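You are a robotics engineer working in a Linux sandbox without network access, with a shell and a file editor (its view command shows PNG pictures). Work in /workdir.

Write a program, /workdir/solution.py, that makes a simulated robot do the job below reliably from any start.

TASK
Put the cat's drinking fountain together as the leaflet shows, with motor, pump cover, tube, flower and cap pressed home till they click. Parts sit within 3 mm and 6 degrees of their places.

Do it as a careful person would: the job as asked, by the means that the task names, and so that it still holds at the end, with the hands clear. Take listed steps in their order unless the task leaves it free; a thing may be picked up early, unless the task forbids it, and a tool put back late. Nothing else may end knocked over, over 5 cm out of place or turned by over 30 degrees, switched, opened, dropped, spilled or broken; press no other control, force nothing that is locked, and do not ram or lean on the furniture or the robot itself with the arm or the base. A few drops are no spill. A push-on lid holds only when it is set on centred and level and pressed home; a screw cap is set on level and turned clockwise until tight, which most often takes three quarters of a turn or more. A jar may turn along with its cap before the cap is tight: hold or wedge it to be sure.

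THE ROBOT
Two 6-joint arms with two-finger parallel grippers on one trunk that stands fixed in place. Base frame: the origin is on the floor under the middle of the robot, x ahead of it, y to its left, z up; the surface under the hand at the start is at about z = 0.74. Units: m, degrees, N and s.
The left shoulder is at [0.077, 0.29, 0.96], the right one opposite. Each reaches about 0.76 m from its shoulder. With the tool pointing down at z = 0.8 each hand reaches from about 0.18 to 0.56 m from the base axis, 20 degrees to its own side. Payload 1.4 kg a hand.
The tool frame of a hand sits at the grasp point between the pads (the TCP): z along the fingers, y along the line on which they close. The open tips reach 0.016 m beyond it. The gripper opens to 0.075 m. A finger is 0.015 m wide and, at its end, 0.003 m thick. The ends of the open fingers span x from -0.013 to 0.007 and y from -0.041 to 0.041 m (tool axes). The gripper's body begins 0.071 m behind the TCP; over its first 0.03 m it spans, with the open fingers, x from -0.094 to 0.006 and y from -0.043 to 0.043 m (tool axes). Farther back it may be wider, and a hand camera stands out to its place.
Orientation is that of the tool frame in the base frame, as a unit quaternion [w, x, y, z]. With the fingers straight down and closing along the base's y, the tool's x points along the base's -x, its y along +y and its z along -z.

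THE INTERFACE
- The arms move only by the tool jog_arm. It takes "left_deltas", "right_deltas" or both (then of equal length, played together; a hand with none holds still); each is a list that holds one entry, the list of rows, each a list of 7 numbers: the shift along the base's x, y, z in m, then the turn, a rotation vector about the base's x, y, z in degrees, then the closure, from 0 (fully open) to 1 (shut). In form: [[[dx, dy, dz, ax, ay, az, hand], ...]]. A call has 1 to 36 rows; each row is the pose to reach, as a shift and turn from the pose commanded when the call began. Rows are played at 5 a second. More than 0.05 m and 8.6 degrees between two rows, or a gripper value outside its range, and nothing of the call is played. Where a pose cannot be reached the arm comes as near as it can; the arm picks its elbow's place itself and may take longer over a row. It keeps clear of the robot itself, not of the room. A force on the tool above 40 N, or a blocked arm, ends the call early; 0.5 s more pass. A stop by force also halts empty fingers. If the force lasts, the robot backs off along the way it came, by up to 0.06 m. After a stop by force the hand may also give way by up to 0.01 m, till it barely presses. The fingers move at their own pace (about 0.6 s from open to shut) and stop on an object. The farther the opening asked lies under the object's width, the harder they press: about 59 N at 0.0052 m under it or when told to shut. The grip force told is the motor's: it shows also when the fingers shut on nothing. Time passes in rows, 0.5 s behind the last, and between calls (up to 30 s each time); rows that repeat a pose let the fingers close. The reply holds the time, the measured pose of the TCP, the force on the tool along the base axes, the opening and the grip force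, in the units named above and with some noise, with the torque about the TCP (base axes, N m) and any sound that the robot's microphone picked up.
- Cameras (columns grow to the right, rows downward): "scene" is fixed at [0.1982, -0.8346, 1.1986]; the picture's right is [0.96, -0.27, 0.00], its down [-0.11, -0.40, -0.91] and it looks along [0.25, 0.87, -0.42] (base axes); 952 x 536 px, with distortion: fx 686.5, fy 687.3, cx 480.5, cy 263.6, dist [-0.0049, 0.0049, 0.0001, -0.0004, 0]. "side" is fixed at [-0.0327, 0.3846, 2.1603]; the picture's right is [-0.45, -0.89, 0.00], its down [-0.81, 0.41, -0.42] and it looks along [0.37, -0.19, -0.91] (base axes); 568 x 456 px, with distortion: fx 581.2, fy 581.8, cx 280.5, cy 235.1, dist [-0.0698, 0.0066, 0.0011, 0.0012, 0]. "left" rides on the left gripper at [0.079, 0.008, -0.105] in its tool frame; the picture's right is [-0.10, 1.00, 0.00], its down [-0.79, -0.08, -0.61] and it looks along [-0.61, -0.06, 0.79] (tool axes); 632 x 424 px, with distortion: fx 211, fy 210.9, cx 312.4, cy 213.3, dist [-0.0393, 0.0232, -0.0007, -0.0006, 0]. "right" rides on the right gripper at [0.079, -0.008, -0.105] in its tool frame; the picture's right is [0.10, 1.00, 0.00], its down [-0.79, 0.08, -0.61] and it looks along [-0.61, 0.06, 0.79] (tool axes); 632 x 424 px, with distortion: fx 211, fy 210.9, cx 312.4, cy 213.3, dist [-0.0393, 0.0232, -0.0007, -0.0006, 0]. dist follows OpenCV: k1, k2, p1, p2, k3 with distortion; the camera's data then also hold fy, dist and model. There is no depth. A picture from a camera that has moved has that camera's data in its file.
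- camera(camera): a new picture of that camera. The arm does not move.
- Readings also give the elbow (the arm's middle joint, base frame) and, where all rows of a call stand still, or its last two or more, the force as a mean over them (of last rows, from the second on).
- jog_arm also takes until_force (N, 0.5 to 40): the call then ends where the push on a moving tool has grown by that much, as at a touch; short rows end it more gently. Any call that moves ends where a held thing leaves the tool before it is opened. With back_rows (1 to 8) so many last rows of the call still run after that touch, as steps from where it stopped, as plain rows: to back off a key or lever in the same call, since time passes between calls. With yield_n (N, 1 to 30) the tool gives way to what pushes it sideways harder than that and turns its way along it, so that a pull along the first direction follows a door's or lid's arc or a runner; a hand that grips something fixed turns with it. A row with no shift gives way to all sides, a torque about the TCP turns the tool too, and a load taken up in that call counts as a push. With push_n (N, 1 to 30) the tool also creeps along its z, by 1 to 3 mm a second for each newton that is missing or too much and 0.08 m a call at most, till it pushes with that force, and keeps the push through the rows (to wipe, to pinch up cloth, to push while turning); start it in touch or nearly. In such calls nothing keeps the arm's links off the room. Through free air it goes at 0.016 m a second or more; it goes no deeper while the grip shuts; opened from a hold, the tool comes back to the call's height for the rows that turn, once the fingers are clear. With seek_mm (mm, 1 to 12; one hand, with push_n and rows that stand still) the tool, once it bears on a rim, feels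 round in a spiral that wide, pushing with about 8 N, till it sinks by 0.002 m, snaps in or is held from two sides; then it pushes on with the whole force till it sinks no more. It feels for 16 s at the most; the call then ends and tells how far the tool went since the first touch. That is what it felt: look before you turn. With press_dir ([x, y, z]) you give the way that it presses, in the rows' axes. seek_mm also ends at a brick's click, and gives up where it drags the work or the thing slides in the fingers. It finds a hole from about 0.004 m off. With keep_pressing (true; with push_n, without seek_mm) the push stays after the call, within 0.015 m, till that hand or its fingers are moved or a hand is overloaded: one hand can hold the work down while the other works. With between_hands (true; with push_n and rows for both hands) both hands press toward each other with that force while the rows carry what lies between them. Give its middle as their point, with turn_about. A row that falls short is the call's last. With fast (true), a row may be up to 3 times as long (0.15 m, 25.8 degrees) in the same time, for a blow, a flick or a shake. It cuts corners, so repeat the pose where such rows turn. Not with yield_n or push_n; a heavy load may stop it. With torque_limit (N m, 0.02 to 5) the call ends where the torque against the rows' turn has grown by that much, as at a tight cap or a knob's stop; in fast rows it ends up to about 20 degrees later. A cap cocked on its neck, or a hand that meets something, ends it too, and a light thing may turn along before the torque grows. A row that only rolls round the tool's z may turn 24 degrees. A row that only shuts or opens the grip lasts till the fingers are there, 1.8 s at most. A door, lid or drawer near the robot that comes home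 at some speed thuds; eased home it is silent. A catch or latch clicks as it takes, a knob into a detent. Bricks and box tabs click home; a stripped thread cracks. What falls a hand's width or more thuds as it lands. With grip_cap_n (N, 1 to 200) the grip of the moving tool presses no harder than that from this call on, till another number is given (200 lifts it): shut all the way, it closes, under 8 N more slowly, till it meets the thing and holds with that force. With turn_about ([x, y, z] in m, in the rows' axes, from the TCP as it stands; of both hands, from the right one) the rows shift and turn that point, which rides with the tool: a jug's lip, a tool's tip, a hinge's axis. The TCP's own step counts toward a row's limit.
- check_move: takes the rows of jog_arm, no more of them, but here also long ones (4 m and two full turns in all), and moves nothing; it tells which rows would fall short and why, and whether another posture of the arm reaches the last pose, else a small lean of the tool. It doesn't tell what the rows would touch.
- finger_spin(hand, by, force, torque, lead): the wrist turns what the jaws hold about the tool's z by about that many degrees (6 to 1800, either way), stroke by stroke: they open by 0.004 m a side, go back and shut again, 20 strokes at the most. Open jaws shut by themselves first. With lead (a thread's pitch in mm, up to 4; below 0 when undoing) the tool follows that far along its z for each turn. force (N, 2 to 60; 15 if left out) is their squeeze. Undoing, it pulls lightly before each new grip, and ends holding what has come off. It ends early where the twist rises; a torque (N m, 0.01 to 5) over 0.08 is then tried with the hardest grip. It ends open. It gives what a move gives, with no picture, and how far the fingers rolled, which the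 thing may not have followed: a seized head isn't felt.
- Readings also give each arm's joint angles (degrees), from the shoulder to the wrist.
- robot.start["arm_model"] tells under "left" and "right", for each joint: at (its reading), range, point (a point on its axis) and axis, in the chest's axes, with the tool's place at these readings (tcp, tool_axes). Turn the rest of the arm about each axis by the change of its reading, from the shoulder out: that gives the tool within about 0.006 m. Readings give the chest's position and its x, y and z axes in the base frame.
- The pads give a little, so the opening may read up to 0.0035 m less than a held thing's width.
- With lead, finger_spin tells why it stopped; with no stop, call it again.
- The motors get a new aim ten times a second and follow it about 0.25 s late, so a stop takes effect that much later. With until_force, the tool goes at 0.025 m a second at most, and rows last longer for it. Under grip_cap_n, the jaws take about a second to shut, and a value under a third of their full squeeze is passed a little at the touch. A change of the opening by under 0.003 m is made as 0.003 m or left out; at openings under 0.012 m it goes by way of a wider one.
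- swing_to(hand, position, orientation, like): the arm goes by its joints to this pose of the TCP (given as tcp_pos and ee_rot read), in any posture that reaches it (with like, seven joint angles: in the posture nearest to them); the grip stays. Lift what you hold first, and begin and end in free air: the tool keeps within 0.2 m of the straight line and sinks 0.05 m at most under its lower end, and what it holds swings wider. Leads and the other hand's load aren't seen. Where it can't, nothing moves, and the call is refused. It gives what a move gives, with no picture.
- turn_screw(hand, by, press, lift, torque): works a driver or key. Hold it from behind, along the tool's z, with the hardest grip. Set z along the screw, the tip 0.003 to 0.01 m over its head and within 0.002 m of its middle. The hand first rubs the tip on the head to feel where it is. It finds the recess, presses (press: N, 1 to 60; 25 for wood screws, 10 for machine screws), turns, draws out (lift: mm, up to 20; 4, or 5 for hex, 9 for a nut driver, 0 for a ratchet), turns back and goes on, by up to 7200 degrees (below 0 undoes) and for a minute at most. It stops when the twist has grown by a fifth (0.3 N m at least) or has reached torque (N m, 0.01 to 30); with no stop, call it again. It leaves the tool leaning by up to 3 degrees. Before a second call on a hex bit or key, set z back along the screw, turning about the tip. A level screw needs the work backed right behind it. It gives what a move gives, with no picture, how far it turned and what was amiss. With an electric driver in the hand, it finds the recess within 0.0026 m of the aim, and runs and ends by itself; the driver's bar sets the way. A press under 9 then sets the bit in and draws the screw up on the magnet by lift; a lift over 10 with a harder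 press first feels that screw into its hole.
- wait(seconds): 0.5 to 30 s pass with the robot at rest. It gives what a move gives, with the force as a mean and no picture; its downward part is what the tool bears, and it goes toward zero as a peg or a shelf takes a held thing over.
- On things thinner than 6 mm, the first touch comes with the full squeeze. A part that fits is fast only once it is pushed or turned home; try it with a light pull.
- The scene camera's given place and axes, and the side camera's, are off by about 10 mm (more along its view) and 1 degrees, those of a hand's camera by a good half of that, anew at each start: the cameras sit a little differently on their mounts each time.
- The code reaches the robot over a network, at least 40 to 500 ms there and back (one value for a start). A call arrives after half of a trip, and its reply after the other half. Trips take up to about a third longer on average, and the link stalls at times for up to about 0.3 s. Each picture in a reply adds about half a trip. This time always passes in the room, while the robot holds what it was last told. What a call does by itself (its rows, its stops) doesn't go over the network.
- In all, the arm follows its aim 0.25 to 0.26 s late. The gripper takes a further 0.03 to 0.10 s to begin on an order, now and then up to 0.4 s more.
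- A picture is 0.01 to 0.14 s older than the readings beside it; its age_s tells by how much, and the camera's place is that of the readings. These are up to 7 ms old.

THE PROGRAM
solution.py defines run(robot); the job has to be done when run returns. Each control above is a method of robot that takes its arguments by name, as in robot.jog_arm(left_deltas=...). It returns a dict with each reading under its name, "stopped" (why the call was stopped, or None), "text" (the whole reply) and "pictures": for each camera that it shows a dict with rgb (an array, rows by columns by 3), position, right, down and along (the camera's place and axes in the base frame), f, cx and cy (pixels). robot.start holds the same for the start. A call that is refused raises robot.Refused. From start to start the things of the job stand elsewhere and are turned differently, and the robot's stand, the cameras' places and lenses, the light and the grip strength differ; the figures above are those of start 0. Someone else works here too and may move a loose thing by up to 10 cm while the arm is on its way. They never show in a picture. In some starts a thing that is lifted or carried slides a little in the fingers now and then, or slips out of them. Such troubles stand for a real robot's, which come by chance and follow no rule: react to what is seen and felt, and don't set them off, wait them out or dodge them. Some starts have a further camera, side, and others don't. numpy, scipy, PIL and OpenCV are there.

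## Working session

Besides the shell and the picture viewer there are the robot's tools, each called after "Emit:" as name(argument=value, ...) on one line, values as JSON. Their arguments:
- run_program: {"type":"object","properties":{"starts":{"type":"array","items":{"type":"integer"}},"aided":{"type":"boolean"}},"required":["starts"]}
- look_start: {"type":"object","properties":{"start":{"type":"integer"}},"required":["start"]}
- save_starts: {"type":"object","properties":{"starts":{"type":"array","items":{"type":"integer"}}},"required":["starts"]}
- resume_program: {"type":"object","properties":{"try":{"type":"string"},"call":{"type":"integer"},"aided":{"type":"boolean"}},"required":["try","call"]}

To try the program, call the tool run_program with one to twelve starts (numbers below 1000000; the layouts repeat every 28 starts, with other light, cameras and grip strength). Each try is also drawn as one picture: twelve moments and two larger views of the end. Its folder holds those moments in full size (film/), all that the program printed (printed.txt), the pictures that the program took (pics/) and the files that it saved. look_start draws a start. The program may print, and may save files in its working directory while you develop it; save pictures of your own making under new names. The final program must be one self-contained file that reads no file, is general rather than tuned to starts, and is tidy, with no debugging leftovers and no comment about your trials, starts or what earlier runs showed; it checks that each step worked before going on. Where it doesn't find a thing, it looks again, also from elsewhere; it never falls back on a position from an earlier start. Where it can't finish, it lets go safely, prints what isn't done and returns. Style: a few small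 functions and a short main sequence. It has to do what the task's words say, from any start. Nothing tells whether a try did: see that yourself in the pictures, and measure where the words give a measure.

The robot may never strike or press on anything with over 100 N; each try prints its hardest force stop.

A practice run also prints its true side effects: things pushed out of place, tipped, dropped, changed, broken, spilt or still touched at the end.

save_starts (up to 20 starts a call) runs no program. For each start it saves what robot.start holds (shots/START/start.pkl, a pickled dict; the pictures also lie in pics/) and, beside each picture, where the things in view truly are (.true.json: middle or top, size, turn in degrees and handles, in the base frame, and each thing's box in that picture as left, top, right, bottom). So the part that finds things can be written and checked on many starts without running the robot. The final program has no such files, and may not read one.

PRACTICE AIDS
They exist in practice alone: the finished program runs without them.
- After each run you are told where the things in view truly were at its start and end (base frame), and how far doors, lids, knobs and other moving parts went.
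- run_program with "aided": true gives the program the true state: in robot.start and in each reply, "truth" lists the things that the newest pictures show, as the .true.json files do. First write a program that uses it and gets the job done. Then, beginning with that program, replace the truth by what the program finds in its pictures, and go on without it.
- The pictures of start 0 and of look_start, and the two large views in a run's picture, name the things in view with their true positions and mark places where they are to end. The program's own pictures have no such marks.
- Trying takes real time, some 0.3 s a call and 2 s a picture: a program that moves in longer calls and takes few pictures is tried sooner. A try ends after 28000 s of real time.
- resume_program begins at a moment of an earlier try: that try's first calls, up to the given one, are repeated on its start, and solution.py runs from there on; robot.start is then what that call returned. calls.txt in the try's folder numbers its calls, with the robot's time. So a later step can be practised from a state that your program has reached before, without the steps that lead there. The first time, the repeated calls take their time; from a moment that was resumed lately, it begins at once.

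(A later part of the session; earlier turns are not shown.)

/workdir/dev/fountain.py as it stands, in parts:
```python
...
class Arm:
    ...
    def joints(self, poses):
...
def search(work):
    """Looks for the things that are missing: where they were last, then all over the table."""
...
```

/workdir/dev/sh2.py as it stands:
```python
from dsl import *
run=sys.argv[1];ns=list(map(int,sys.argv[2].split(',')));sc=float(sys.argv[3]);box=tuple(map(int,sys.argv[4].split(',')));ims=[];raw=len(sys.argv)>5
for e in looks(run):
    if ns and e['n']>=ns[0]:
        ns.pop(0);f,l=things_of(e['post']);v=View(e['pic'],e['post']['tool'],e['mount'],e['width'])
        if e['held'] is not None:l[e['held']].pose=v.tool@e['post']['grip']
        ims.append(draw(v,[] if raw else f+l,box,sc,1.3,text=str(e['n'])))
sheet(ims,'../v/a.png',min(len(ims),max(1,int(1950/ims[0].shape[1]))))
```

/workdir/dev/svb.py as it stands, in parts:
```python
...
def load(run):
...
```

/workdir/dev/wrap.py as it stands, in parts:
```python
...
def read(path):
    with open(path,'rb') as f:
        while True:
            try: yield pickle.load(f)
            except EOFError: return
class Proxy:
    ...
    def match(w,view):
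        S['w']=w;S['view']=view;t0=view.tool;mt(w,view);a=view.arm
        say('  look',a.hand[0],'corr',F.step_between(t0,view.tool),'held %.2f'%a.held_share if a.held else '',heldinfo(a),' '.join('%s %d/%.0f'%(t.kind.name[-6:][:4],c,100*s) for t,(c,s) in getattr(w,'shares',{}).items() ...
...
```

```bash
cd /workdir/dev; grep -v " jog \| look \| watch " ../runs/024_start37/trace.txt | grep "seated\|TROUBLE\|PRESS\|LOSE" | cut -c1-120 | tail -32
```

```text
#462 PRESS  right 1 22
#476  seated cartridge off [ 0.8  1.  -0.4] ([0.748, 0.79], 0, -16.0) -90.0 check 29/1.00 0.9 [ 0.4  0.2  0.6 -0.9  0.2 
#574  seated float off [-0.9  0.1  0.1] ([0.748, 0.766], 0, -119.0) -90.0 check 0/0.00 0.0 [0. 0. 0. 0. 0. 0.] due 0
#627  seated filter holder off [-0.1 -1.3  0.5] ([0.799, 0.826], 0, -180.0) -90.0 check 1042/0.88 0.0 [-0.   0.   0.   0
#663  seated filter off [ 0.8 -1.1  0. ] ([0.802, 0.819], 0, -128.0) -90.0 check 115/0.95 0.7 [ 0.6 -0.2 -0.5  0.4  0.1 
#694  seated filter off [ 1.2 -1.   0.6] ([0.802, 0.819], 0, -87.0) -90.0 check 111/0.70 0.5 [ 0.2 -0.4  0.2 -3.2  2.4  
#744  seated filter off [-0.  -1.2 -0.8] ([0.802, 0.819], 0, -174.0) -90.0 check 115/0.70 0.1 [-0.  -0.1 -0.3 -3.4  2.1 
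#759 TROUBLE Blocked the left hand met something
#769 LOSE filter [428.  284.  748.4] true off [3.  0.  0.6]
#790 TROUBLE Blocked the left hand met something
#804 LOSE filter [456.  172.  748.4] true off [2.  6.  0.6]
#862  seated filter off [-0.9 -1.4  0.7] ([0.802, 0.819], 0, -136.0) -90.0 check 109/0.87 0.2 [ 0.3  0.   0.1  0.2 -0.9 
#908 TROUBLE Trouble the left arm was stopped
#913 LOSE dish [468.  214.5 757.6] true off [ 76.  -28.5   2.4]
#913 TROUBLE Trouble the dish is not where it was
#972 TROUBLE Trouble the left arm was stopped
#979 TROUBLE Moved something has been moved
#982 LOSE dish [554.4 172.8 757.5] true off [ 71.6 -60.8   1.5]
#982 TROUBLE Moved something has been moved
#1324 TROUBLE Trouble the dish does not go into its seat
#1337 LOSE dish [540.  424.  757.5] true off [-1.  -6.   1.5]
#1619 TROUBLE Trouble the dish does not go into its seat
#1633 LOSE dish [484.  200.  757.5] true off [ 3.  -5.  -0.5]
#1708 TROUBLE Trouble the left hand does not get there
#1720 LOSE dish [596.  312.  757.5] true off [  7.  -15.   18.5]
#1802  seated dish off [ 0.  -0.9 -0.4] ([0.813, 0.848], 0, 168.0) -102.0 check 487/0.71 0.2 [-0.2 -0.1  0.1  0.1  0.2  
#1836  seated flower off [-0.9  0.2  0.8] ([0.859, 0.886], 0, -133.0) -102.0 check 65/0.92 1.6 [-0.5  1.5  0.6  0.2  0.5
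#1836 PRESS_ON  flower[491.5 -22.6 873.3]
#1845 PRESS  right
#1945  seated cap off [-0.5  0.1  1. ] ([0.877, 0.893], 0, -151.0) -102.0 check 40/0.95 0.5 [ 0.2  0.5  0.4  1.  -1.4  0
#1945 PRESS_ON  cap[490.9 -23.5 886.1]
#1954 PRESS  right
```

```bash
cd /workdir/dev; ./q 024_start37 1100 1330 150 | grep "watch\|unload\|ENTER" | cut -c1-110 | awk 'NR%2==1 || /unload/' | head -60
```

```text
#1101 watch e[0.1 -4.6 7.3] f112.9/116 t0.3/2
#1111 watch e[-2.3 -4.1 6.7] f115.5/118 t0.3/2
#1115 l unload [488.5 -23. 885.6] L[-1.1 -0.2 -2.5] F -0.9 w 26.7 e[-2.5 -4.9 8.] f108.2/111 t0.5/2
#1117 watch e[-0. -4.7 7.7] f108.6/111 t0.6/2
#1132 watch e[-0.9 -2.1 5.1] f115.2/116 t0.0/2
#1146 watch e[-1.3 -5.8 8.3] f113.0/118 t0.1/1
#1157 watch e[-1.9 -3.5 6.6] f110.9/115 t0.4/1
#1169 watch e[-1.7 -5.7 9.4] f107.0/113 t0.5/1
#1172 l unload [487.4 -18.9 881.9] L[-0.1 0.4 -3.2] F 2.8 w 26.7 e[-0.5 -6.3 11.9] f104.5/112 t0.3/2
#1174 watch e[-1.7 -3.7 7.6] f108.9/112 t0.3/2
#1186 watch e[0.3 -4.5 7.1] f113.4/118 t0.2/1
#1196 watch e[-1. -2.8 4.7] f117.8/120 t0.5/1
#1204 watch e[-2.4 -3.5 7.2] f115.4/119 t0.3/1
#1216 watch e[-0.3 -4.8 7.1] f113.4/118 t0.2/1
#1220 l unload [488.6 -23.7 885.1] L[-0.9 0.4 -2.9] F -1.7 w 26.7 e[0.3 -4.6 8.9] f107.7/113 t0.3/1
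#1222 watch e[0.2 -4.4 7.6] f108.9/113 t0.3/1
#1237 watch e[-2. -5.8 8.7] f115.9/121 t0.4/1
#1249 watch e[-1.5 -4.5 6.9] f111.7/116 t0.5/1
#1258 l unload [489. -23.8 885.] L[-1.7 1. -4.7] F 2.7 w 26.7 e[-2.3 -4.5 9.] f107.6/112 t0.7/2
#1268 watch e[-0.5 -4.9 7.6] f111.1/116 t0.3/1
#1282 watch e[-1.8 -3.8 7.2] f113.4/117 t0.1/1
#1285 l unload [487. -23.4 886.6] L[-1.1 1.1 -3.2] F -2.4 w 26.7 e[-2.2 -5.1 7.5] f109.2/112 t0.3/2
#1287 watch e[-0.1 -5.3 7.9] f108.7/112 t0.3/1
#1297 watch e[-1.7 -6.6 9.3] f110.4/117 t0.2/1
#1311 watch e[-2. -4.6 7.4] f116.3/120 t0.5/1
#1321 l unload [487.3 -22.8 885.6] L[-1.4 0.5 -2.9] F 0.5 w 26.7 e[-1.6 -4.7 8.5] f108.2/112 t0.3/1
```

```bash
cd /workdir/dev; ./q 024_start37 745 762 170 ; ./q 024_start37 895 914 250
```

```text
#745 r travel [304.6 -413.6 971.5] L[0.3 0.4 1.4] F 0.2 w 52.5 
#746 l travel [568.8 155.2 813.9] L[-5.6 0.5 -2.] F -0.1 w 37.8 
#747 l set_fingers [568.3 154.7 814.2] L[0.5 0.5 -0.2] F -0.1 w 57.9 
#748 @l [-1. -2.2 1.5 -0.6 -0.3 -0.] basi 581/75
#749 l steer [564.1 159.1 787.6] L[0.5 -0.6 0.6] F 0.6 w 57.9 
#750 @l [-0.2 -0.7 0.8 -0.3 -0.4 0.] basi 409/84
#751 l steer [563.5 158.3 763.] L[1.4 -0.2 0.8] F 0.8 w 57.9 
#752 @l [0.2 0.3 0.6 -0.1 -0.1 0.] basi 241/93
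#753 l set_fingers [564.1 158.2 763.3] L[1. 0.2 1.2] F 0.4 w 40.5 
#754 l pick [562.3 157.9 782.2] L[2.8 0.5 2.4] F -1.2 w 40.5 e[0.8 0. 0.7] f17.8/19 t0.3/0
#755 @l [0.1 0.4 -1.4 -0.1 -0.1 0.] h0.95 e[0.7 -1. 0.5] f18.0/19 t0.6/0 basi 364/83
#755 INSERT left [-38. 38. 62.]
#755 ENTER left [-38. 38. 62.]
#756 l travel [526.3 34. 915.4] L[-7.9 6.6 -1.] F -0.3 w 40.5 e[-22.1 12.3 -31.3] f152.8/120 t2.7/2
#757 follow basin [485.2 -3.5 774.9] -> [485.2 -3.5 774.9] False true off [2.8 3.5 0.1]
#757 @l [-0. 0. -0. -0. 0. -0.] h0.82 e[-21.1 11.3 -30.3] f152.9/122 t2.3/2 
#758 l steer [517.9 39.2 822.8] L[2.6 -1.9 22.6] F 5.5 w 40.5 e[1.2 -1.5 2.5] f60.0/62 t2.2/0
#759 l steer [512.3 41.6 834.4] L[11. -6.3 33.6] F -0.5 w 40.5 e[1.1 0. -0.1] f71.6/71 t3.1/1
#759 TROUBLE Blocked the left hand met something
#759 LET_GO left
#760 l let_go [512.3 41.6 834.5] L[11. -6.2 33.5] F -0.6 w 40.5 e[1.1 0.1 -0.2] f71.7/71 t3.1/1
#761 l travel [424.5 285.2 821.1] L[11.7 -7.1 31.4] F -0.6 w 40.5 e[1. -2.4 3.4] f57.2/60 t0.3/1
#762 @l [-0.4 0. 2.6 -0.3 -0.4 -0.1] h0.82 e[2. -2.5 0.8] f59.7/60 t0.2/1 basi 612/74
#895 r sink [453.5 198.7 782.5] L[-1.5 -5.7 -11.9] F 3.6 w 27.3 e[2.2 -1.5 -3.] f5.8/0 t1.7/1
#896 r sink [454.4 201. 781.7] L[-2.4 -8. -14.4] F 4.9 w 27.3 e[3.2 -2. -2.4] f5.1/0 t2.4/1
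#897 r sink [456.7 202.5 781.4] L[-4.7 -9.5 -17.2] F 5.0 w 27.3 e[1.8 -0.7 -2.2] f4.9/0 t3.0/1
#898 r sink [458.3 204.8 780.6] L[-6.4 -11.8 -19.3] F 6.5 w 27.3 e[2. -1.1 -1.5] f4.3/0 t3.6/1
#899 r sink [460. 207.5 781.] L[-8.1 -14.5 -22.4] F 7.5 w 27.3 e[3.1 -2. -2.] f4.8/0 t4.6/1
#900 r sink [461.2 208.7 779.8] L[-9.3 -15.7 -24.4] F 8.6 w 27.3 e[2.9 -1.3 -0.9] f3.7/0 t5.1/1
#901 r sink [462.3 208.3 778.9] L[-10.4 -15.3 -26.2] F 11.7 w 27.3 e[1.7 -0.9 0.] f2.8/0 t5.1/1
#902 r unload [461.7 208.7 781.] L[-9.8 -15.7 -21.8] F 3.9 w 27.3 e[2.3 -1.4 -2.1] f4.9/0 t5.4/1
#902 RELEASE right 44
#903 r set_fingers [460.1 205.9 777.6] L[-8.2 -12.9 -18.4] F 3.8 w 44.4 e[4. 1.6 1.4] f1.3/0 t4.5/1
#904 r release [452.6 198.3 790.7] L[-0.6 -5.3 -5.6] F -1.0 w 44.4 
#905 @r [0.8 -0.3 -7. -1.2 0.2 -0.] basi 21/100
#905 NEXT_MOVE dish[468. 214.5 757.6] None
#905 plan left lean 20 r 413 joints [12. 32. 110. 13. 89. -6.] to [0. 0. 72.7] True
#905 PICK left dish[468. 214.5 757.6] [-1.9 3.3 38.1]
#907 r travel [304.4 -413.6 971.3] L[-0.3 -5.8 -7.] F 0.2 w 44.4 
#908 l travel [442.5 218.4 825.8] L[0. 0. 0.] F 19.3 w 51.6 stopped in row 25 (left hand): the force on the tool passed its limit at 40 N (the readings are from after the stop); the commanded pose is now the me
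#908 TROUBLE Trouble the left arm was stopped
#908 NEXT_MOVE dish[468. 214.5 757.6] None
#908 plan left lean 15 r 414 joints [12. 36. 103. 23. 97. 24.] to [0. 0. 72.7] True
#908 PICK left dish[468. 214.5 757.6] [-2.5 1.4 38.]
#909 l travel [463.1 209.4 815.4] L[2.2 4.5 -3.2] F 6.0 w 51.6 
#910 l set_fingers [466.1 210.5 815.1] L[-3. -1.2 0.1] F 2.4 w 44.4 
#911 follow dish [468. 214.5 757.6] -> [468. 214.5 757.6] False true off [72. -27.5 2.4]
#911 @l [-1.2 0.9 1.6 -0.5 -0.1 -0.1] basi 420/84
#912 l steer [465.5 214.7 802.6] L[-3.3 -2.1 0.5] F 2.3 w 44.4 
#913 follow dish [468. 214.5 757.6] -> [468. 214.5 757.6] False true off [76. -28.5 2.4]
#913 @l [0.3 -0. 0.2 -0.3 -0.1 0.] basi 304/82
#913 LOSE dish [468. 214.5 757.6] true off [76. -28.5 2.4]
#913 TROUBLE Trouble the dish is not where it was
#914 l travel [453.7 219.8 937.9] L[-3.6 -4.4 2.5] F 0.8 w 44.4 
```

```bash
cd /workdir/dev; python - <<'E'
import wrap,numpy as np
np.set_printoptions(precision=3,suppress=True,linewidth=200)
for n,(name,kw,o) in enumerate(wrap.read('/workdir/runs/024_start37/log.pkl')):
    if n in(755,756,757,758):
        print(n,name,list(o.keys()));print(o['text'][:900])
        if 'left_deltas' in kw:print(np.array(kw['left_deltas'][0]))
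        if o.get('pictures'):print({k:v for k,v in o['pictures']['left'].items() if k in('position','age_s')})
    if n>758:break
E
python sh2.py 024_start37 905,911,913 1 0,0,632,424
```

```text
755 camera ['stopped', 'text', 'taken', 'truth', 'pictures']
taken
{'position': array([0.466, 0.193, 0.862]), 'age_s': 0.033}
756 jog_arm ['stopped', 'text', 'time_s', 'left_tcp_pos', 'left_ee_rot', 'left_ft_force', 'left_mean force', 'left_wrist_torque', 'left_width', 'left_grip_force', 'left_joint angles', 'left_elbow', 'right_tcp_pos', 'right_ee_rot', 'right_ft_force', 'right_mean force', 'right_wrist_torque', 'right_width', 'right_grip_force', 'right_joint angles', 'right_elbow', "left joints allow a turn about the tool's z of", 'chest position', 'chest axes', 'truth', 'pictures']
time_s: 1222.6
left_tcp_pos: [0.531, 0.0255, 0.9238]
left_ee_rot: [0.185, 0.391, 0.9, -0.06]
left_ft_force: [-1.7, 1.4, 0.0]
left_mean force: [-2.32, 1.19, -0.34]
left_wrist_torque: [-0.1, -0.2, -0.01]
left_width: 0.0405
left_grip_force: 22.9
left_joint angles: [30.2, 64.5, 0.0, 18.5, 74.9, 85.7, -15.9]
left_elbow: [0.2829, 0.17, 1.0741]
right_tcp_pos: [0.3108, -0.408, 0.9724]
right_ee_rot: [0.0, 0.203, 0.979, 0.019]
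right_ft_force: [0.7, -0.4, 0.0]
right_mean force: [0.29, -0.18, -0.07]
right_wrist_torque: [0.01, 0.01, -0.02]
right_width: 0.0525
right_grip_force: 0.0
right_joint angles: [-24.4, 10.3, 0.0, 95.2, 75.1, 87.9, -1.1]
right_elbow: [0.121, -0.3279, 1.22]
left joints allow a turn about the tool's z of: [100.0, -40.0]
chest position: [-0.0, 0.0001, 0.9601]
chest axes: [[1.0, 0.0, 0.0], [0.0, 1.0, 0.0], [0.0, 0.0, 1.0]]
[[ -0.      0.      0.019  -0.      0.     -0.      1.   ]
 [ -0.      0.      0.037  -0.      0.      0.      1.   ]
 [ -0.      0.      0.037  -0.      0.      0.      1.   ]
 [ -0.      0.      0.037  -0.      0.      0.      1.   ]
 [ -0.004  -0.012   0.055   0.071  -0.029  -2.938   1.   ]
 [ -0.008  -0.025   0.073   0.142  -0.058  -5.876   1.   ]
 [ -0.017  -0.05    0.079   0.269  -0.166 -11.751   1.   ]
 [ -0.027  -0.074   0.079   0.377  -0.323 -17.624   1.   ]
 [ -0.038  -0.098   0.082   0.464  -0.528 -23.496   1.   ]
 [ -0.044  -0.109   0.107   0.496  -0.654 -26.431   1.   ]
 [ -0.05   -0.121   0.132   0.528  -0.781 -29.365   1.   ]
 [ -0.049  -0.122   0.132   0.512  -0.838 -29.365   1.   ]
 [ -0.049  -0.122   0.132   0.496  -0.894 -29.364   1.   ]
 [ -0.048  -0.122   0.132   0.48   -0.95  -29.364   1.   ]
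 [ -0.048  -0.122   0.132   0.48   -0.95  -29.364   1.   ]
 [ -0.048  -0.122   0.132   0.48   -0.95  -29.364   1.   ]]
757 camera ['stopped', 'text', 'taken', 'truth', 'pictures']
taken
{'position': array([0.457, 0.111, 0.989]), 'age_s': 0.04}
758 jog_arm ['stopped', 'text', 'time_s', 'left_tcp_pos', 'left_ee_rot', 'left_ft_force', 'left_mean force', 'left_wrist_torque', 'left_width', 'left_grip_force', 'left_joint angles', 'left_elbow', 'right_tcp_pos', 'right_ee_rot', 'right_ft_force', 'right_mean force', 'right_wrist_torque', 'right_width', 'right_grip_force', 'right_joint angles', 'right_elbow', "left joints allow a turn about the tool's z of", 'chest position', 'chest axes', 'truth', 'pictures']
time_s: 1226.9
left_tcp_pos: [0.5228, 0.0306, 0.8298]
left_ee_rot: [0.147, 0.391, 0.907, -0.055]
left_ft_force: [3.0, -2.2, 11.7]
left_mean force: [2.24, -1.53, 5.54]
left_wrist_torque: [0.19, -0.05, 0.0]
left_width: 0.0405
left_grip_force: 22.9
left_joint angles: [30.2, 61.3, 0.0, 45.9, 55.3, 85.7, -15.9]
left_elbow: [0.2769, 0.1738, 1.0871]
right_tcp_pos: [0.3105, -0.4079, 0.9722]
right_ee_rot: [0.0, 0.203, 0.979, 0.019]
right_ft_force: [0.9, -0.1, 1.0]
right_mean force: [1.01, -0.09, 0.38]
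right_wrist_torque: [-0.04, -0.05, -0.02]
right_width: 0.0525
right_grip_force: 0.0
right_joint angles: [-24.4, 10.3, 0.0, 95.3, 75.0, 87.9, -1.1]
right_elbow: [0.121, -0.3279, 1.22]
left joints allow a turn about the tool's z of: [100.0, -140.0]
chest position: [-0.0002, 0.0001, 0.9601]
chest axes: [[1.0, 0.0, 0.0002], [0.0, 1.0, 0.0], [-0.0002, 0.0, 1.0]]
[[-0.001  0.    -0.009  0.125  0.193 -0.013  1.   ]
 [-0.001  0.001 -0.018  0.251  0.385 -0.026  1.   ]
 [-0.002  0.001 -0.027  0.376  0.578 -0.04   1.   ]
 [-0.003  0.002 -0.036  0.502  0.771 -0.053  1.   ]
 [-0.003  0.002 -0.045  0.627  0.963 -0.066  1.   ]
 [-0.004  0.002 -0.054  0.753  1.156 -0.079  1.   ]
 [-0.005  0.003 -0.063  0.878  1.349 -0.092  1.   ]
 [-0.006  0.003 -0.071  1.004  1.541 -0.106  1.   ]
 [-0.006  0.003 -0.071  1.004  1.541 -0.106  1.   ]
 [-0.006  0.003 -0.071  1.004  1.541 -0.106  1.   ]]
```

View /workdir/v/a.png

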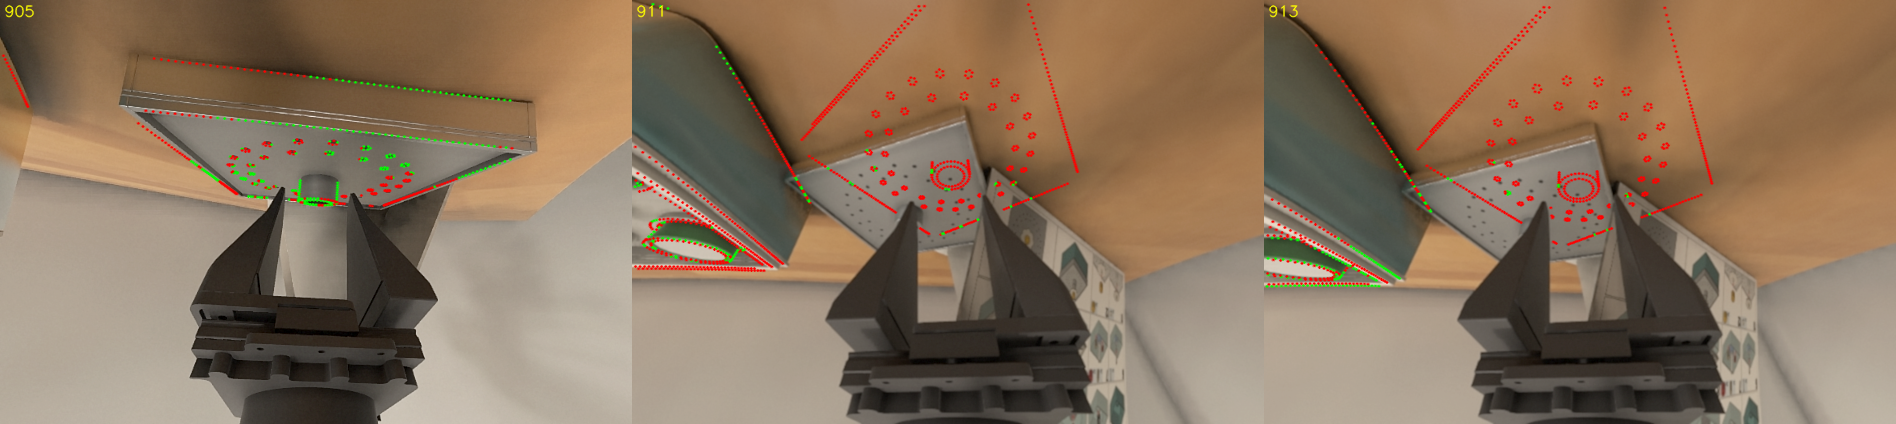

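```bash
cd /workdir/dev; cat > el.py <<'E'
import wrap,re,sys,numpy as np,glob,os,pickle
np.set_printoptions(precision=1,suppress=True,linewidth=200)
R=[]
for d in sorted(glob.glob('../runs/02[1-9]_start*')):
    if not os.path.exists(d+'/log.pkl') or not os.path.exists(d+'/trace.txt'):continue
    fn=d+'/joints.pkl'
    if not os.path.exists(fn):pickle.dump({n:{h:o.get(h+'_joint angles') for h in('left','right')} for n,(name,kw,o) in enumerate(wrap.read(d+'/log.pkl')) if name=='jog_arm'},open(fn,'wb'))
    J=pickle.load(open(fn,'rb'));L=open(d+'/trace.txt').read().split('\n')
    for i,l in enumerate(L):
        m=re.match(r'#(\d+) +jog (\w) (\w+) \[(.*?)\] lag \[(.*?)\]',l)
        if not m:continue
        n=int(m[1]);h='left' if m[2]=='l' else 'right'
        if n not in J:continue
        el=J[n][h][3];e=re.search(r'relerr \[(.*?)\]',l)
        nxt=re.match(r'#\d+ +look (\w) corr \[(.*?)\]',L[i+1])
        if el<27:R.append((d[8:],n,h[0],m[3],el,e and np.array(e[1].split(),float),np.array(m[5].split(),float),np.array(m[4].split(),float)))
R.sort(key=lambda r:r[4])
for r in R[:45]:print(*r)
print(len(R))
E
python el.py; python - <<'E'
import pickle
o=pickle.load(open('/workdir/shots/0/start.pkl','rb'));print([j['range'] for j in o['arm_model']['left']['joints']] if 'joints' in o['arm_model']['left'] else o['arm_model']['left'])
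E
```

```text
024_start37 1706 l steer 14.3 [-1.5 -6.6  7.2] [ 1.3 -0.4  0.5] [490.9 -22.5 910.1]
024_start37 1705 l steer 14.7 [ 0.9 -9.6 18.1] [ 3.7 -2.5  4.9] [486.9 -18.9 904.3]
021_start8 421 l steer 17.5 None [ 6.6 -0.2  6. ] [639.2 347.5 789.5]
021_start8 422 l steer 17.9 None [2.4 0.3 4. ] [648.1 347.3 795.6]
024_start29 474 r press_on 18.0 None [-1.6 -1.1 -0.2] [473.6 -28.9 907.7]
024_start44 508 r come_to_watch 18.2 None [-0.5 -0.4 -1.5] [ 553.7 -163.4  988.2]
024_start37 756 l travel 18.5 [-22.1  12.3 -31.3] [-7.9  6.6 -1. ] [526.3  34.  915.4]
024_start44 507 r travel 18.5 None [-26.8  -6.8  -2.4] [ 553.2 -163.8  986.8]
022_start4 530 l travel 19.6 None [-2.1 -2.1 -1.8] [668.6 351.5 813.7]
024_start37 1747 r travel 19.7 None [-1.   0.2 -1.1] [ 540.3 -207.8  987.7]
024_start37 1748 r come_to_watch 19.8 None [0.4 0.3 0.8] [ 539.9 -208.2  986.9]
021_start4 739 l travel 19.9 None [-1.6  1.6 -1.2] [529.6 157.5 987.3]
021_start4 740 l come_to_watch 19.9 None [ 0.   0.  -0.2] [529.6 157.5 987.5]
024_start44 756 r steer 20.0 [-5.   5.8 10.5] [ 0.1 -0.4  0.6] [487.3  37.5 908.3]
024_start54 951 l travel 20.1 None [-0.6  1.  -0.7] [546.9 244.3 987.9]
024_start54 952 l come_to_watch 20.1 None [ 0.   0.  -0.1] [546.9 244.3 988. ]
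022_start4 737 r travel 20.2 [-75.  -17.3 -90.3] [-1.7 -1.4 -0.6] [523.  -37.8 915.6]
024_start44 790 r steer 20.4 [-5.1  6.5  9.3] [-1.  -0.7  1.1] [486.6  36.2 908.5]
024_start37 455 r travel 20.5 None [ 1.3 -0.3 -1.2] [478.7 -52.1 909.3]
024_start49 983 l travel 20.5 [-77.4 -10.4 -91.4] [-0.1  0.8 -1.6] [548.6  -7.2 917.8]
024_start4 584 l travel 20.6 None [-1.7 -0.6 -1.9] [669.8 350.5 813.8]
021_start4 541 l travel 20.7 None [-0.5  0.1 -2.9] [666.9 349.7 814.7]
022_start3 376 l steer 20.7 None [ 1.9 -0.2  4.8] [624.1 201.  783.3]
021_start4 542 l set_fingers 20.9 None [-0.3  0.1  0.1] [667.2 349.5 814.6]
024_start44 788 r steer 21.2 [-4.   7.5  9.7] [-1.9 -0.9 -0.4] [485.5  35.3 909.1]
022_start4 531 l set_fingers 21.4 None [1.3 0.2 3.4] [667.2 351.3 810.3]
024_start37 1701 l steer 21.7 [-5.3 -4.6  7.1] [-0.5  0.  -2.5] [489.8 -21.6 910.1]
024_start37 1707 l steer 22.1 [-11.6   0.8 -17.4] [-5.6  4.8 -7.7] [495.5 -25.5 913.5]
022_start5 505 r come_to_watch 22.2 None [-0.9 -0.1 -0.9] [ 563.1 -169.   994. ]
024_start29 751 l travel 22.2 [ 1.9 -6.8 -0.3] [ 0.4  1.3 -0.6] [476.8 -22.2 917.2]
024_start49 1300 r steer 22.2 [-0.6  0.6  1.1] [0.8 1.1 1.5] [512.9 -55.2 908.2]
024_start37 588 r travel 22.4 None [ 0.5 -1.3 -0.1] [ 531.6 -208.4  986.6]
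024_start37 589 r come_to_watch 22.4 None [0.1 0.  0. ] [ 531.5 -208.4  986.6]
024_start37 1698 l steer 22.4 [-4.2 -5.2  6.7] [-1.2 -0.  -2.6] [489.7 -21.1 907.5]
024_start4 585 l set_fingers 22.4 None [1.5 0.6 3.4] [668.3 349.9 810.4]
022_start5 504 r travel 22.5 None [-33.8  -7.6 -10.3] [ 562.2 -169.2  993.2]
024_start44 760 r steer 22.5 [-2.7  7.8  7.2] [0.1 1.1 2.9] [486.7  35.5 906.6]
024_start44 794 r steer 22.5 [-4.6  7.4 10.6] [-0.6 -0.6  0.3] [486.1  35.2 909. ]
024_start44 1393 l travel 22.5 None [ 1.  -0.8  0.1] [531.3 228.  986.6]
024_start44 762 r steer 22.6 [-2.9  8.3  8.6] [-0.1  0.4  0. ] [487.8  36.8 909.2]
024_start44 1394 l come_to_watch 22.9 None [0.4 0.2 1. ] [530.9 227.8 985.6]
024_start37 409 l press_on 23.0 None [-9.4  5.3 -4.4] [490.4  -3.4 907.4]
024_start4 806 l travel 23.1 None [ 0.1 -0.3  0.8] [525.  157.7 985.3]
024_start4 807 l come_to_watch 23.1 None [0. 0. 0.] [525.  157.7 985.3]
022_start4 537 l steer 23.3 None [ 0.4  0.7 -1.6] [669.7 349.4 792.1]
142
{'at': [31.43, 16.39, 0.0, 87.13, 76.4, 89.87, 31.27], 'range': [[-148.0, 173.0], [-88.0, 118.0], [0.0, 0.0], [2.0, 175.0], [-88.0, 88.0], [2.0, 178.0], [-118.0, 118.0]], 'point': [[0.06, 0.3, -0.0409], [0.0771, 0.2896, 0.0], [0.0771, 0.2896, 0.0], [0.1406, 0.2507, 0.2533], [0.3558, 0.1192, 0.2544], [0.3897, 0.0986, 0.1804], [0.356, 0.1191, 0.1451]], 'axis': [[0.0, 0.0, -1.0], [0.5214, 0.8533, 0.0], [0.0, 0.0, 0.0], [0.5214, 0.8533, 0.0], [0.5214, 0.8533, 0.0], [0.8533, -0.5214, 0.0014], [-0.0001, 0.0026, 1.0]], 'slides': [False, False, False, False, False, False, False], 'tcp': [0.312, 0.1188, 0.0141], 'tool_axes': [[-1.0, 0.0028, -0.0001], [0.0028, 1.0, -0.0026], [0.0001, -0.0026, -1.0]]}
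```

```bash
cd /workdir/dev; ./q 022_start4 736 741 150; ./q 024_start49 982 987 150; ./q 024_start37 1700 1709 150; python - <<'E'
import re,glob,pickle,os,numpy as np
R=[]
for d in sorted(glob.glob('../runs/02[1-9]_start*')):
    if not os.path.exists(d+'/joints.pkl'):continue
    J=pickle.load(open(d+'/joints.pkl','rb'));L=open(d+'/trace.txt').read().split('\n')
    for i,l in enumerate(L):
        m=re.match(r'#(\d+) +jog (\w) travel ',l)
        if not m or 'relerr' not in l:continue
        e=re.search(r'relerr \[(.*?)\]',L[i+1]+L[i+2])
        e0=np.array(re.search(r'relerr \[(.*?)\]',l)[1].split(),float)
        if e and 'look' in L[i+1]+L[i+2] and abs(e0).max()>9:print(d[8:],m[1],J[int(m[1])]['left' if m[2]=='l' else 'right'][3],e0,e[1])
E
```

```text
#736 @r [-0.2 0. 0.1 0.1 0.1 0.] h0.80 e[-0.2 1.9 -0.] f17.7/17 t0.1/0 basi 305/86
#736 INSERT right [-38. -38. 62.]
#736 ENTER right [-38. -38. 62.]
#737 r travel [523. -37.8 915.6] L[-1.7 -1.4 -0.6] F 0.1 w 40.0 e[-75. -17.3 -90.3] f153.0/62 t0.1/0
#738 @r [0.2 1.6 -0.5 -0.3 0.3 -0.] h0.84 e[0.7 -1.8 0.2] f152.5/152 t0.7/0 basi 1332/84
#739 r steer [519.4 -42.8 843.1] L[2.5 1.1 1.9] F -0.6 w 40.0 e[-1.6 -1.3 -0.8] f80.5/79 t0.6/0
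#740 r steer [522.6 -42. 845.1] L[1.8 1.5 1.6] F -0.6 w 40.0 e[-1.9 -0.3 -0.9] f82.6/81 t0.4/1
#741 @r [-0.9 -0.1 -0.9 -0.4 0.4 0.] h0.79 e[0.3 -0.1 0.1] f81.6/81 t0.3/1 basi 1076/80
#983 l travel [548.6 -7.2 917.8] L[-0.1 0.8 -1.6] F 0.7 w 40.6 e[-77.4 -10.4 -91.4] f153.6/62 t0.3/0
#984 @l [0.1 0.2 -2.1 0.2 0.3 -0.] h0.84 e[-1.2 -0.4 0.7] f151.5/153 t0.4/0 basi 1219/86 filt 61/61
#985 l steer [546.2 -8.2 844.8] L[1. -0. 0.8] F -0.0 w 40.6 e[-0.7 1.7 0.5] f80.7/82 t0.6/0
#986 @l [0.3 1.3 -0.2 0.1 0.2 0.] h0.78 e[-0.9 -0. 0.8] f80.4/82 t0.7/0 basi 1055/77
#987 l steer [548.2 -8.3 845.3] L[0.1 -0.5 1.1] F -0.6 w 40.6 e[-0.7 -0.5 1.] f81.2/82 t0.4/0
#1700 l steer [488.7 -20.8 902.9] L[0.7 -1.3 1.8] F -2.0 w 26.7 e[-4. -5.5 6.4] f123.9/127 t0.2/1
#1701 l steer [489.8 -21.6 910.1] L[-0.5 0. -2.5] F -2.0 w 26.7 e[-5.3 -4.6 7.1] f131.2/134 t0.6/1
#1703 @r [0. -0. -0. -0. -0. -0.] basi 616/74
#1703 watch e[-2.9 -3.4 5.7] f132.6/134 t0.6/1
#1704 l steer [485.7 -19.1 900.8] L[2.3 -1.2 2.9] F -1.5 w 26.7 e[-0.8 -7.4 5.5] f121.8/124 t0.8/1
#1705 l steer [486.9 -18.9 904.3] L[3.7 -2.5 4.9] F -3.7 w 26.7 e[0.9 -9.6 18.1] f125.3/138 t0.9/2
#1706 l steer [490.9 -22.5 910.1] L[1.3 -0.4 0.5] F -2.1 w 26.7 e[-1.5 -6.6 7.2] f131.2/134 t0.8/2
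#1707 l steer [495.5 -25.5 913.5] L[-5.6 4.8 -7.7] F -1.6 w 26.7 e[-11.6 0.8 -17.4] f134.7/112 t2.5/2
#1708 l steer [482.7 -15.8 902.3] L[0.1 0.4 -3.3] F -2.0 w 26.7 e[0.3 -7.8 8.1] f123.2/127 t1.4/1
#1708 TROUBLE Trouble the left hand does not get there
#1708 LET_GO left
#1709 l let_go [482.8 -15.9 902.3] L[0. 0.5 -3.4] F -2.4 w 26.7 e[0.2 -7.7 8.] f123.3/127 t1.3/1
021_start12 485 46.3 [  40.4 -173.  -150.4] -1.6 -0.1 -1.1
021_start12 514 71.3 [  25.6  -99.6 -151.1] -1.7 -0.6  0.2
021_start12 544 76.0 [-76.8 -15.8 -90.4] -1.8 -1.6  1.2
021_start12 575 52.4 [-76.  -13.4 -90.2] -2.8 -2.5 -1.7
021_start12 722 51.4 [-14.6  76.8 -89.1] -1.6 -1.3 -0.4
021_start4 606 27.8 [  18.6 -174.4 -149.6]  2.4 -0.6  0.2
021_start4 646 65.7 [  11.3  -93.5 -149.6] 1.5 0.1 0.2
021_start4 709 48.0 [-74.2 -13.5 -87.8]  0.  -0.8 -0.1
021_start5 69 88.0 [116.4 746.6 -58.4] -0.6  6.5  1.6
021_start8 593 51.8 [ 216.2  -44.9 -151.7] -0.6 -1.   1.5
021_start8 656 32.7 [-77.1   1.1 -89.5] -1.5 -0.8  0.3
021_start8 701 52.6 [ 119.1 -221.4    4.1] -2.5  0.   0.7
021_start8 728 26.0 [-81.    3.6 -84.7] 22.  -9.4 46.2
021_start8 755 48.2 [-75.    1.6 -89.8] -0.2  0.2 -1.1
022_start10 62 68.6 [  -4.3 -505.1  -56.8] -1.9 -2.1 -0.6
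022_start10 671 24.2 [ 222.2 -203.7 -154.4]  0.7 -1.2  0.2
022_start10 760 25.7 [-72.7   7.5 -86.5]  1.3 -0.3  0.3
022_start10 817 24.8 [-76.1 -71.3 -88.9]  1.2 -0.6 -0.1
022_start3 37 75.1 [ -3.6 692.1 -56.1]  0.9 13.1  1.1
022_start3 411 80.2 [ 2.1  5.3 12.1] -2.   0.3  0.7
022_start3 648 28.9 [ 124.8  -98.1 -152.7] -0.3 -1.2  0.1
022_start3 678 41.1 [ 11.9 -74.4 -87.3]  0.6 -0.  -0.4
022_start3 780 57.8 [ -1.9 -10.9  -2.1] -1.5 -1.8  0.7
022_start3 821 38.7 [-75.2 -11.3 -89.3] -0.6 -0.1  1.3
022_start3 894 52.7 [  0.8 -15.6  -0.7]  0.2  1.5 -0.7
022_start4 602 65.9 [  13.1  -96.1 -150.6]  2.1 -1.8 -0.5
022_start4 657 31.0 [  24.  -174.3 -154.8]  2.2 -1.8  0.6
022_start4 737 20.2 [-75.  -17.3 -90.3]  0.7 -1.8  0.2
022_start5 75 88.1 [  87.4 -348.5  -59. ]  0.5 -4.3 -0.6
022_start5 561 30.5 [  69.7 -107.7 -152.3]  0.8 -1.2 -0.8
022_start5 604 68.4 [ 80.2  -9.5 -87.5]  1.2 -0.8  0.3
022_start5 640 72.0 [  63.4   94.4 -151.3]  0.5 -1.   0.1
022_start5 669 29.1 [-106.4   26.5  -93.1] 0.8 0.  1. 
024_start29 148 136.9 [ 260.3 -652.2  -55. ] -5.3 -5.6  0.9
024_start29 814 74.9 [  17.4 -235.4 -141. ]  0.9 -0.5 -0.8
024_start29 862 32.8 [ 215.5 -268.  -152.8] -0.1 -0.4 -0. 
024_start29 929 28.0 [-72.9  -3.4 -89.3] -0.1 -0.3  0.6
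024_start37 122 54.5 [-1.  12.  -1.6]  0.1  1.  -0.3
024_start37 230 52.3 [-0.8 11.7 -0.9] -1.1  0.1  0.9
024_start37 644 76.3 [  94.5  -93.1 -106.3] -0.2 -1.7  0.1
024_start37 674 49.4 [  0.6 -75.9 -88.8]  0.3 -0.9 -0.2
024_start37 708 25.5 [-75.2   0.1 -88.9] -1.6 -3.5  2. 
024_start37 756 18.5 [-22.1  12.3 -31.3] -21.1  11.3 -30.3
024_start37 788 28.4 [-100.9   14.2  -87.4] -1.3  0.1  0.8
024_start37 824 23.7 [-73.   -2.6 -88. ] -19.   13.3 -27. 
024_start37 885 46.8 [ 4.  -9.7 -4. ]  3.8 -9.9 -3.8
024_start37 1329 86.9 [-2.7 -7.1 10.1] -2.7 -7.1 10.1
024_start37 1624 102.6 [-1.9 -6.4 13.6] -0.6  1.7  5.4
024_start37 1713 54.0 [  3.6 -13.6  14.5]   3.6 -12.6  14.5
024_start4 255 54.7 [-3.1 11.2  0.8]  1.8 -1.7 -1. 
024_start4 645 33.9 [  27.8 -168.4 -150.2]  2.8 -1.   0.5
024_start4 677 67.8 [  12.1  -93.6 -150.9]  2.5 -0.2 -0.6
024_start4 766 27.7 [-71.8 -14.4 -89.2]  1.8 -0.6 -0.6
024_start42 601 86.3 [ 125.4 -172.6 -151.8]  0.8 -1.6 -0.2
024_start42 681 37.5 [ 188.6  -79.3 -152.2] -0.8  0.6 -0.7
024_start44 557 43.6 [ 191.  -180.3 -109.4] -0.3  0.3  0. 
024_start44 599 27.4 [ -62.8  -75.7 -150.9] -1.1 -0.4  0.8
024_start44 662 46.0 [-46.3 -57.6 -45.2]  0.4 -0.8  0.3
024_start44 877 78.9 [-7.6 14.4 14.6] -7.6 14.4 14.6
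024_start44 1045 55.1 [-6.5  9.9 11.8] -6.5  9.9 11.8
024_start44 1193 71.9 [-5.4 14.2 11.3] -5.4 14.2 11.3
024_start44 1364 81.7 [-6.5 18.3 13.5] -6.5 18.3 13.5
024_start44 1398 25.2 [-2.3  9.3 -3.9] -3.3  3.9  2.9
024_start44 1499 80.5 [-8.2 16.4 17.4] -8.2 16.4 17.4
024_start44 1559 36.0 [-4.3 11.6 -4.1] -3.6  8.   7.5
024_start44 1670 90.4 [-9.  18.9 14.7] -9.  18.9 14.7
024_start49 49 71.8 [ 23.5 549.3 -58.9] -1.7  2.4 -2.8
024_start49 72 49.6 [  -1.4 -473.9  -56.4] -1.7 -4.  -1.9
024_start49 177 54.7 [-0.1 10.9 -2.3] -1.9 -0.2 -0.2
024_start49 922 44.3 [ 197.6  -87.7 -143.4]  0.3 -2.  -0.6
024_start49 983 20.5 [-77.4 -10.4 -91.4] -1.2 -0.4  0.7
024_start49 1037 117.8 [ 28.3 431.6   4.9]  0.   2.3 -1.1
024_start49 1060 30.3 [-68.9  -6.9 -88.6] -0.6 -1.5  0.7
024_start54 727 34.7 [ 151.1 -167.5 -150.9] -0.1  0.1  0.4
024_start54 798 126.1 [ -15.7 -381.6    5.2] -0.7 -0.7  2. 
024_start54 918 48.2 [-86.6 -61.5 -88.3] -0.3  0.6 -0.6
```

```bash
cd /workdir/dev; for r in ../runs/02[1-4]_start*; do echo -n "$(basename $r) "; grep " map " $r/trace.txt | sed 's/.*\[array/[array/' ; done; ./q 021_start8 727 733 150;  ./q 024_start37 823 830 150; ./q 024_start37 787 791 150
```

```text
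021_start12 [array([ 0.1,  0.2,  0.1,  3.2, -0.4, -3.8,  9.8,  0.9,  0.2]), array([ 0.1,  0.1, -0.6,  2.6,  0.3, -1.4,  3.9,  0.9, -2.6])]
021_start4 [array([ 0.4,  0.4, -1. ,  1. ,  1. , -1.7, -1.7,  2.3, -0.9]), array([-0. ,  0.6, -1.3,  1.5, -0.3,  3.1, -1.2, -2.6, -0.4])]
021_start5 [array([-0.2,  0.2, -0.7,  0.9, -0.5, -1.5, -0.5,  1.3, -1.2]), array([ 0. ,  0.1, -0.4,  3.1,  0.5,  1.3,  8.3,  0.2, -2.3])]
021_start8 [array([ -0.6,  -0. ,  -1. ,  -3.9,  -2.5,   2.4, -23.6,   6.3,  -0.7]), array([ 0.1,  0.2, -0.6,  1.2, -0.2, -3.4,  4. ,  1.6, -0.7])]
022_start10 [array([ 0.1,  0.1, -0.8,  1.5,  0.5, -1.1,  1.2,  2.1, -1.8]), array([-0.2,  0.6, -1.5,  1.8, -1.1,  3.1,  1.3, -3. , -2.8])]
022_start3 [array([  0.4,   0.1,  -1.6,  -1.6,   2.1,   2.1, -16.3,   2.6,  -4.2]), array([-0.2,  0.3, -1. ,  2.5, -0.6,  0.6,  5.2, -2.4,  0.9])]
022_start4 [array([ 0.4,  0.2, -0.7,  0.9,  1.1, -1.7, -0.2,  2.5, -0.5]), array([-0. ,  0.3, -1. ,  1.5, -0.2,  3. ,  0.3, -2.1, -1.7])]
022_start5 [array([-0.2,  0.2, -0.9,  1.2, -0.5, -1.3, -0.9,  2.3, -2. ]), array([ 0.1,  0.2, -0.7,  3.2,  0.4,  1.2,  8. ,  0.3, -3.1])]
023_start4 024_start29 [array([ 0.1,  0.2, -1.1,  0.4,  0.3, -2.6, -3.1,  2.1, -2.7]), array([-0.2, -0. , -0.8,  1.1, -1. , -3.2, -1. ,  0. , -3.1])]
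024_start37 [array([-0.2,  1. , -1.2,  4.4, -0.2,  1.8, 10.2,  0.4, -0.1]), array([ 0.2,  0.2, -0.9, -0.1,  1.3,  1.9, -7.9, -1.4, -0.7])]
024_start4 [array([ 0.4,  0.3, -1. ,  1. ,  1. , -1.7, -0.8,  2. , -1. ]), array([-0.1,  0.4, -1.2,  1.5, -0.2,  3. , -1.4, -2.7,  0.3])]
024_start42 [array([-0. ,  0.3, -0. ,  4.5,  0.4, -0.1, 16.3,  1.6, -2.3]), array([ 0.2,  0.4, -0.4,  3.7,  0.2, -0.9, 10.9, -1.5, -0.9])]
024_start44 [array([  0.2,   0.4,  -1.6,  -1.4,  -0. ,   2.7, -13.5,   3.7,  -2.4]), array([ 0.1,  0.6, -1.2,  2.9, -0.2, -0.9,  6.5, -1.9, -1.7])]
024_start49 [array([-0.1,  0.4, -1.4,  0. , -0.5, -0.8, -4.9,  3.3, -1.9]), array([ -0.1,   0.5,  -2. ,  -0.9,   0.1,   0.7, -13.9,  -0.3,  -2.5])]
024_start54 [array([-0.5,  0.3, -1.2, -0.1, -1.6,  1.6, -7.4,  2.2, -1.3]), array([ 0. ,  0.4, -1.1,  0.8,  0.2, -1.7, -5.1, -0.5,  0.3])]
024_start55 [array([-0.1,  0.6, -0.7,  3.8, -0.5,  0.5, 11.9,  0.1, -1.5]), array([-0.2,  0.6,  1.9, -2.8, -1.4,  1.8, -1.2, -2.1,  2.9])]
#727 @l [-0.1 -0.1 -1.2 -0.1 -0.3 -0.] h0.95 e[-2.1 3.6 1.7] f17.6/19 t0.2/0 basi 635/75
#727 INSERT left [38. 38. 62.]
#727 ENTER left [38. 38. 62.]
#728 l travel [494.8 108.3 911.1] L[3.6 -1.6 1.6] F -0.3 w 40.6 e[-81. 3.6 -84.7] f147.0/62 t1.2/0
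#729 follow basin [452.4 71.4 774.6] -> [452.4 71.4 774.6] False true off [2.6 -3.4 0.4]
#729 @l [-0. -0. 0. -0. 0. 0.] h0.83 e[22. -9.4 46.2] f147.1/188 t0.8/11 basi 1382/12
#730 l steer [490. 109.5 854.2] L[0.2 0.3 -7.9] F 15.1 w 40.9 e[-28.2 13.6 -15.9] f90.2/62 t0.9/26
#730 TROUBLE Blocked the left hand met something
#730 LET_GO left
#731 l let_go [492.6 108.4 851.1] L[-2.3 1.4 -4.7] F -0.2 w 40.9 e[-6.9 4.7 1.2] f87.1/78 t1.3/21
#732 l travel [398.7 309.8 818.1] L[-3.4 3.4 -3.4] F -0.0 w 40.9 e[-3.7 2.5 3.7] f53.6/49 t0.2/18
#733 @l [-0.6 0.9 1.6 -0.1 0.2 -0.1] h0.83 e[-2.3 0.3 2.1] f55.2/49 t0.2/18 basi 914/81
#823 @l [0.2 -0.3 -0.2 -0. 0. -0.] h0.92 e[1.6 -0.5 -0.4] f19.2/19 t0.5/0 basi 788/69
#823 INSERT left [-38. 38. 62.]
#823 ENTER left [-38. 38. 62.]
#824 l travel [519.4 35.7 913.2] L[-1.9 -0.2 -0.1] F -0.5 w 40.5 e[-73. -2.6 -88.] f150.8/62 t0.6/0
#825 follow basin [488.2 -7.7 775.2] -> [488.2 -7.7 775.2] False true off [-0.2 7.7 -0.2]
#825 @l [-0. 0. -0. 0. 0. -0.] h0.85 e[-19. 13.3 -27.] f150.8/121 t0.4/5 
#826 l steer [522.2 34. 845.2] L[0.4 0.1 -0.5] F 0.0 w 40.5 e[7.3 -2. 7.] f82.8/89 t0.5/2
#827 @l [2. -0.2 3.9 0.2 -0.5 0.] h0.80 e[-0.7 0.5 -1.] f86.8/85 t0.5/1 basi 1135/57
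#828 l steer [519.1 34.7 842.9] L[1.1 -0.2 1.2] F -0.4 w 40.5 e[-2.6 2.6 -5.7] f80.5/74 t0.5/0
#829 @l [-1.1 1.2 -5.8 0.4 0.1 -0.] h0.79 e[0.2 -0.3 0.1] f74.8/74 t0.4/0 basi 1065/74
#830 l steer [523.1 32.2 846.4] L[-0.3 0.1 -0.8] F -0.2 w 40.5 e[-0.1 0.5 -0.2] f84.1/84 t0.4/1
#788 l travel [539. 29.2 912.4] L[-12.6 6.1 1.9] F -1.4 w 40.5 e[-100.9 14.2 -87.4] f150.0/62 t8.4/0
#789 follow basin [478.9 4.4 774.9] -> [486.5 -8.8 775.1] True true off [1.5 8.8 -0.1]
#789 @l [-0. 0. -0. 0. -0. -0.] h0.81 e[-1.3 0.1 0.8] f150.1/147 t8.5/8 basi 1074/40 cap 15/8
#790 l steer [511.8 37.4 848.] L[12.2 -7.4 -2.2] F 0.1 w 40.5 e[-1.1 0.5 1.4] f85.4/85 t1.5/2
#790 TROUBLE Blocked the left hand met something
#790 LET_GO left
#791 l let_go [511.8 37.4 848.] L[12.2 -7.4 -2.2] F 0.2 w 40.5 e[-1.1 0.5 1.4] f85.4/85 t1.5/2grep: ../runs/023_start4/trace.txt: No such file or directory
```

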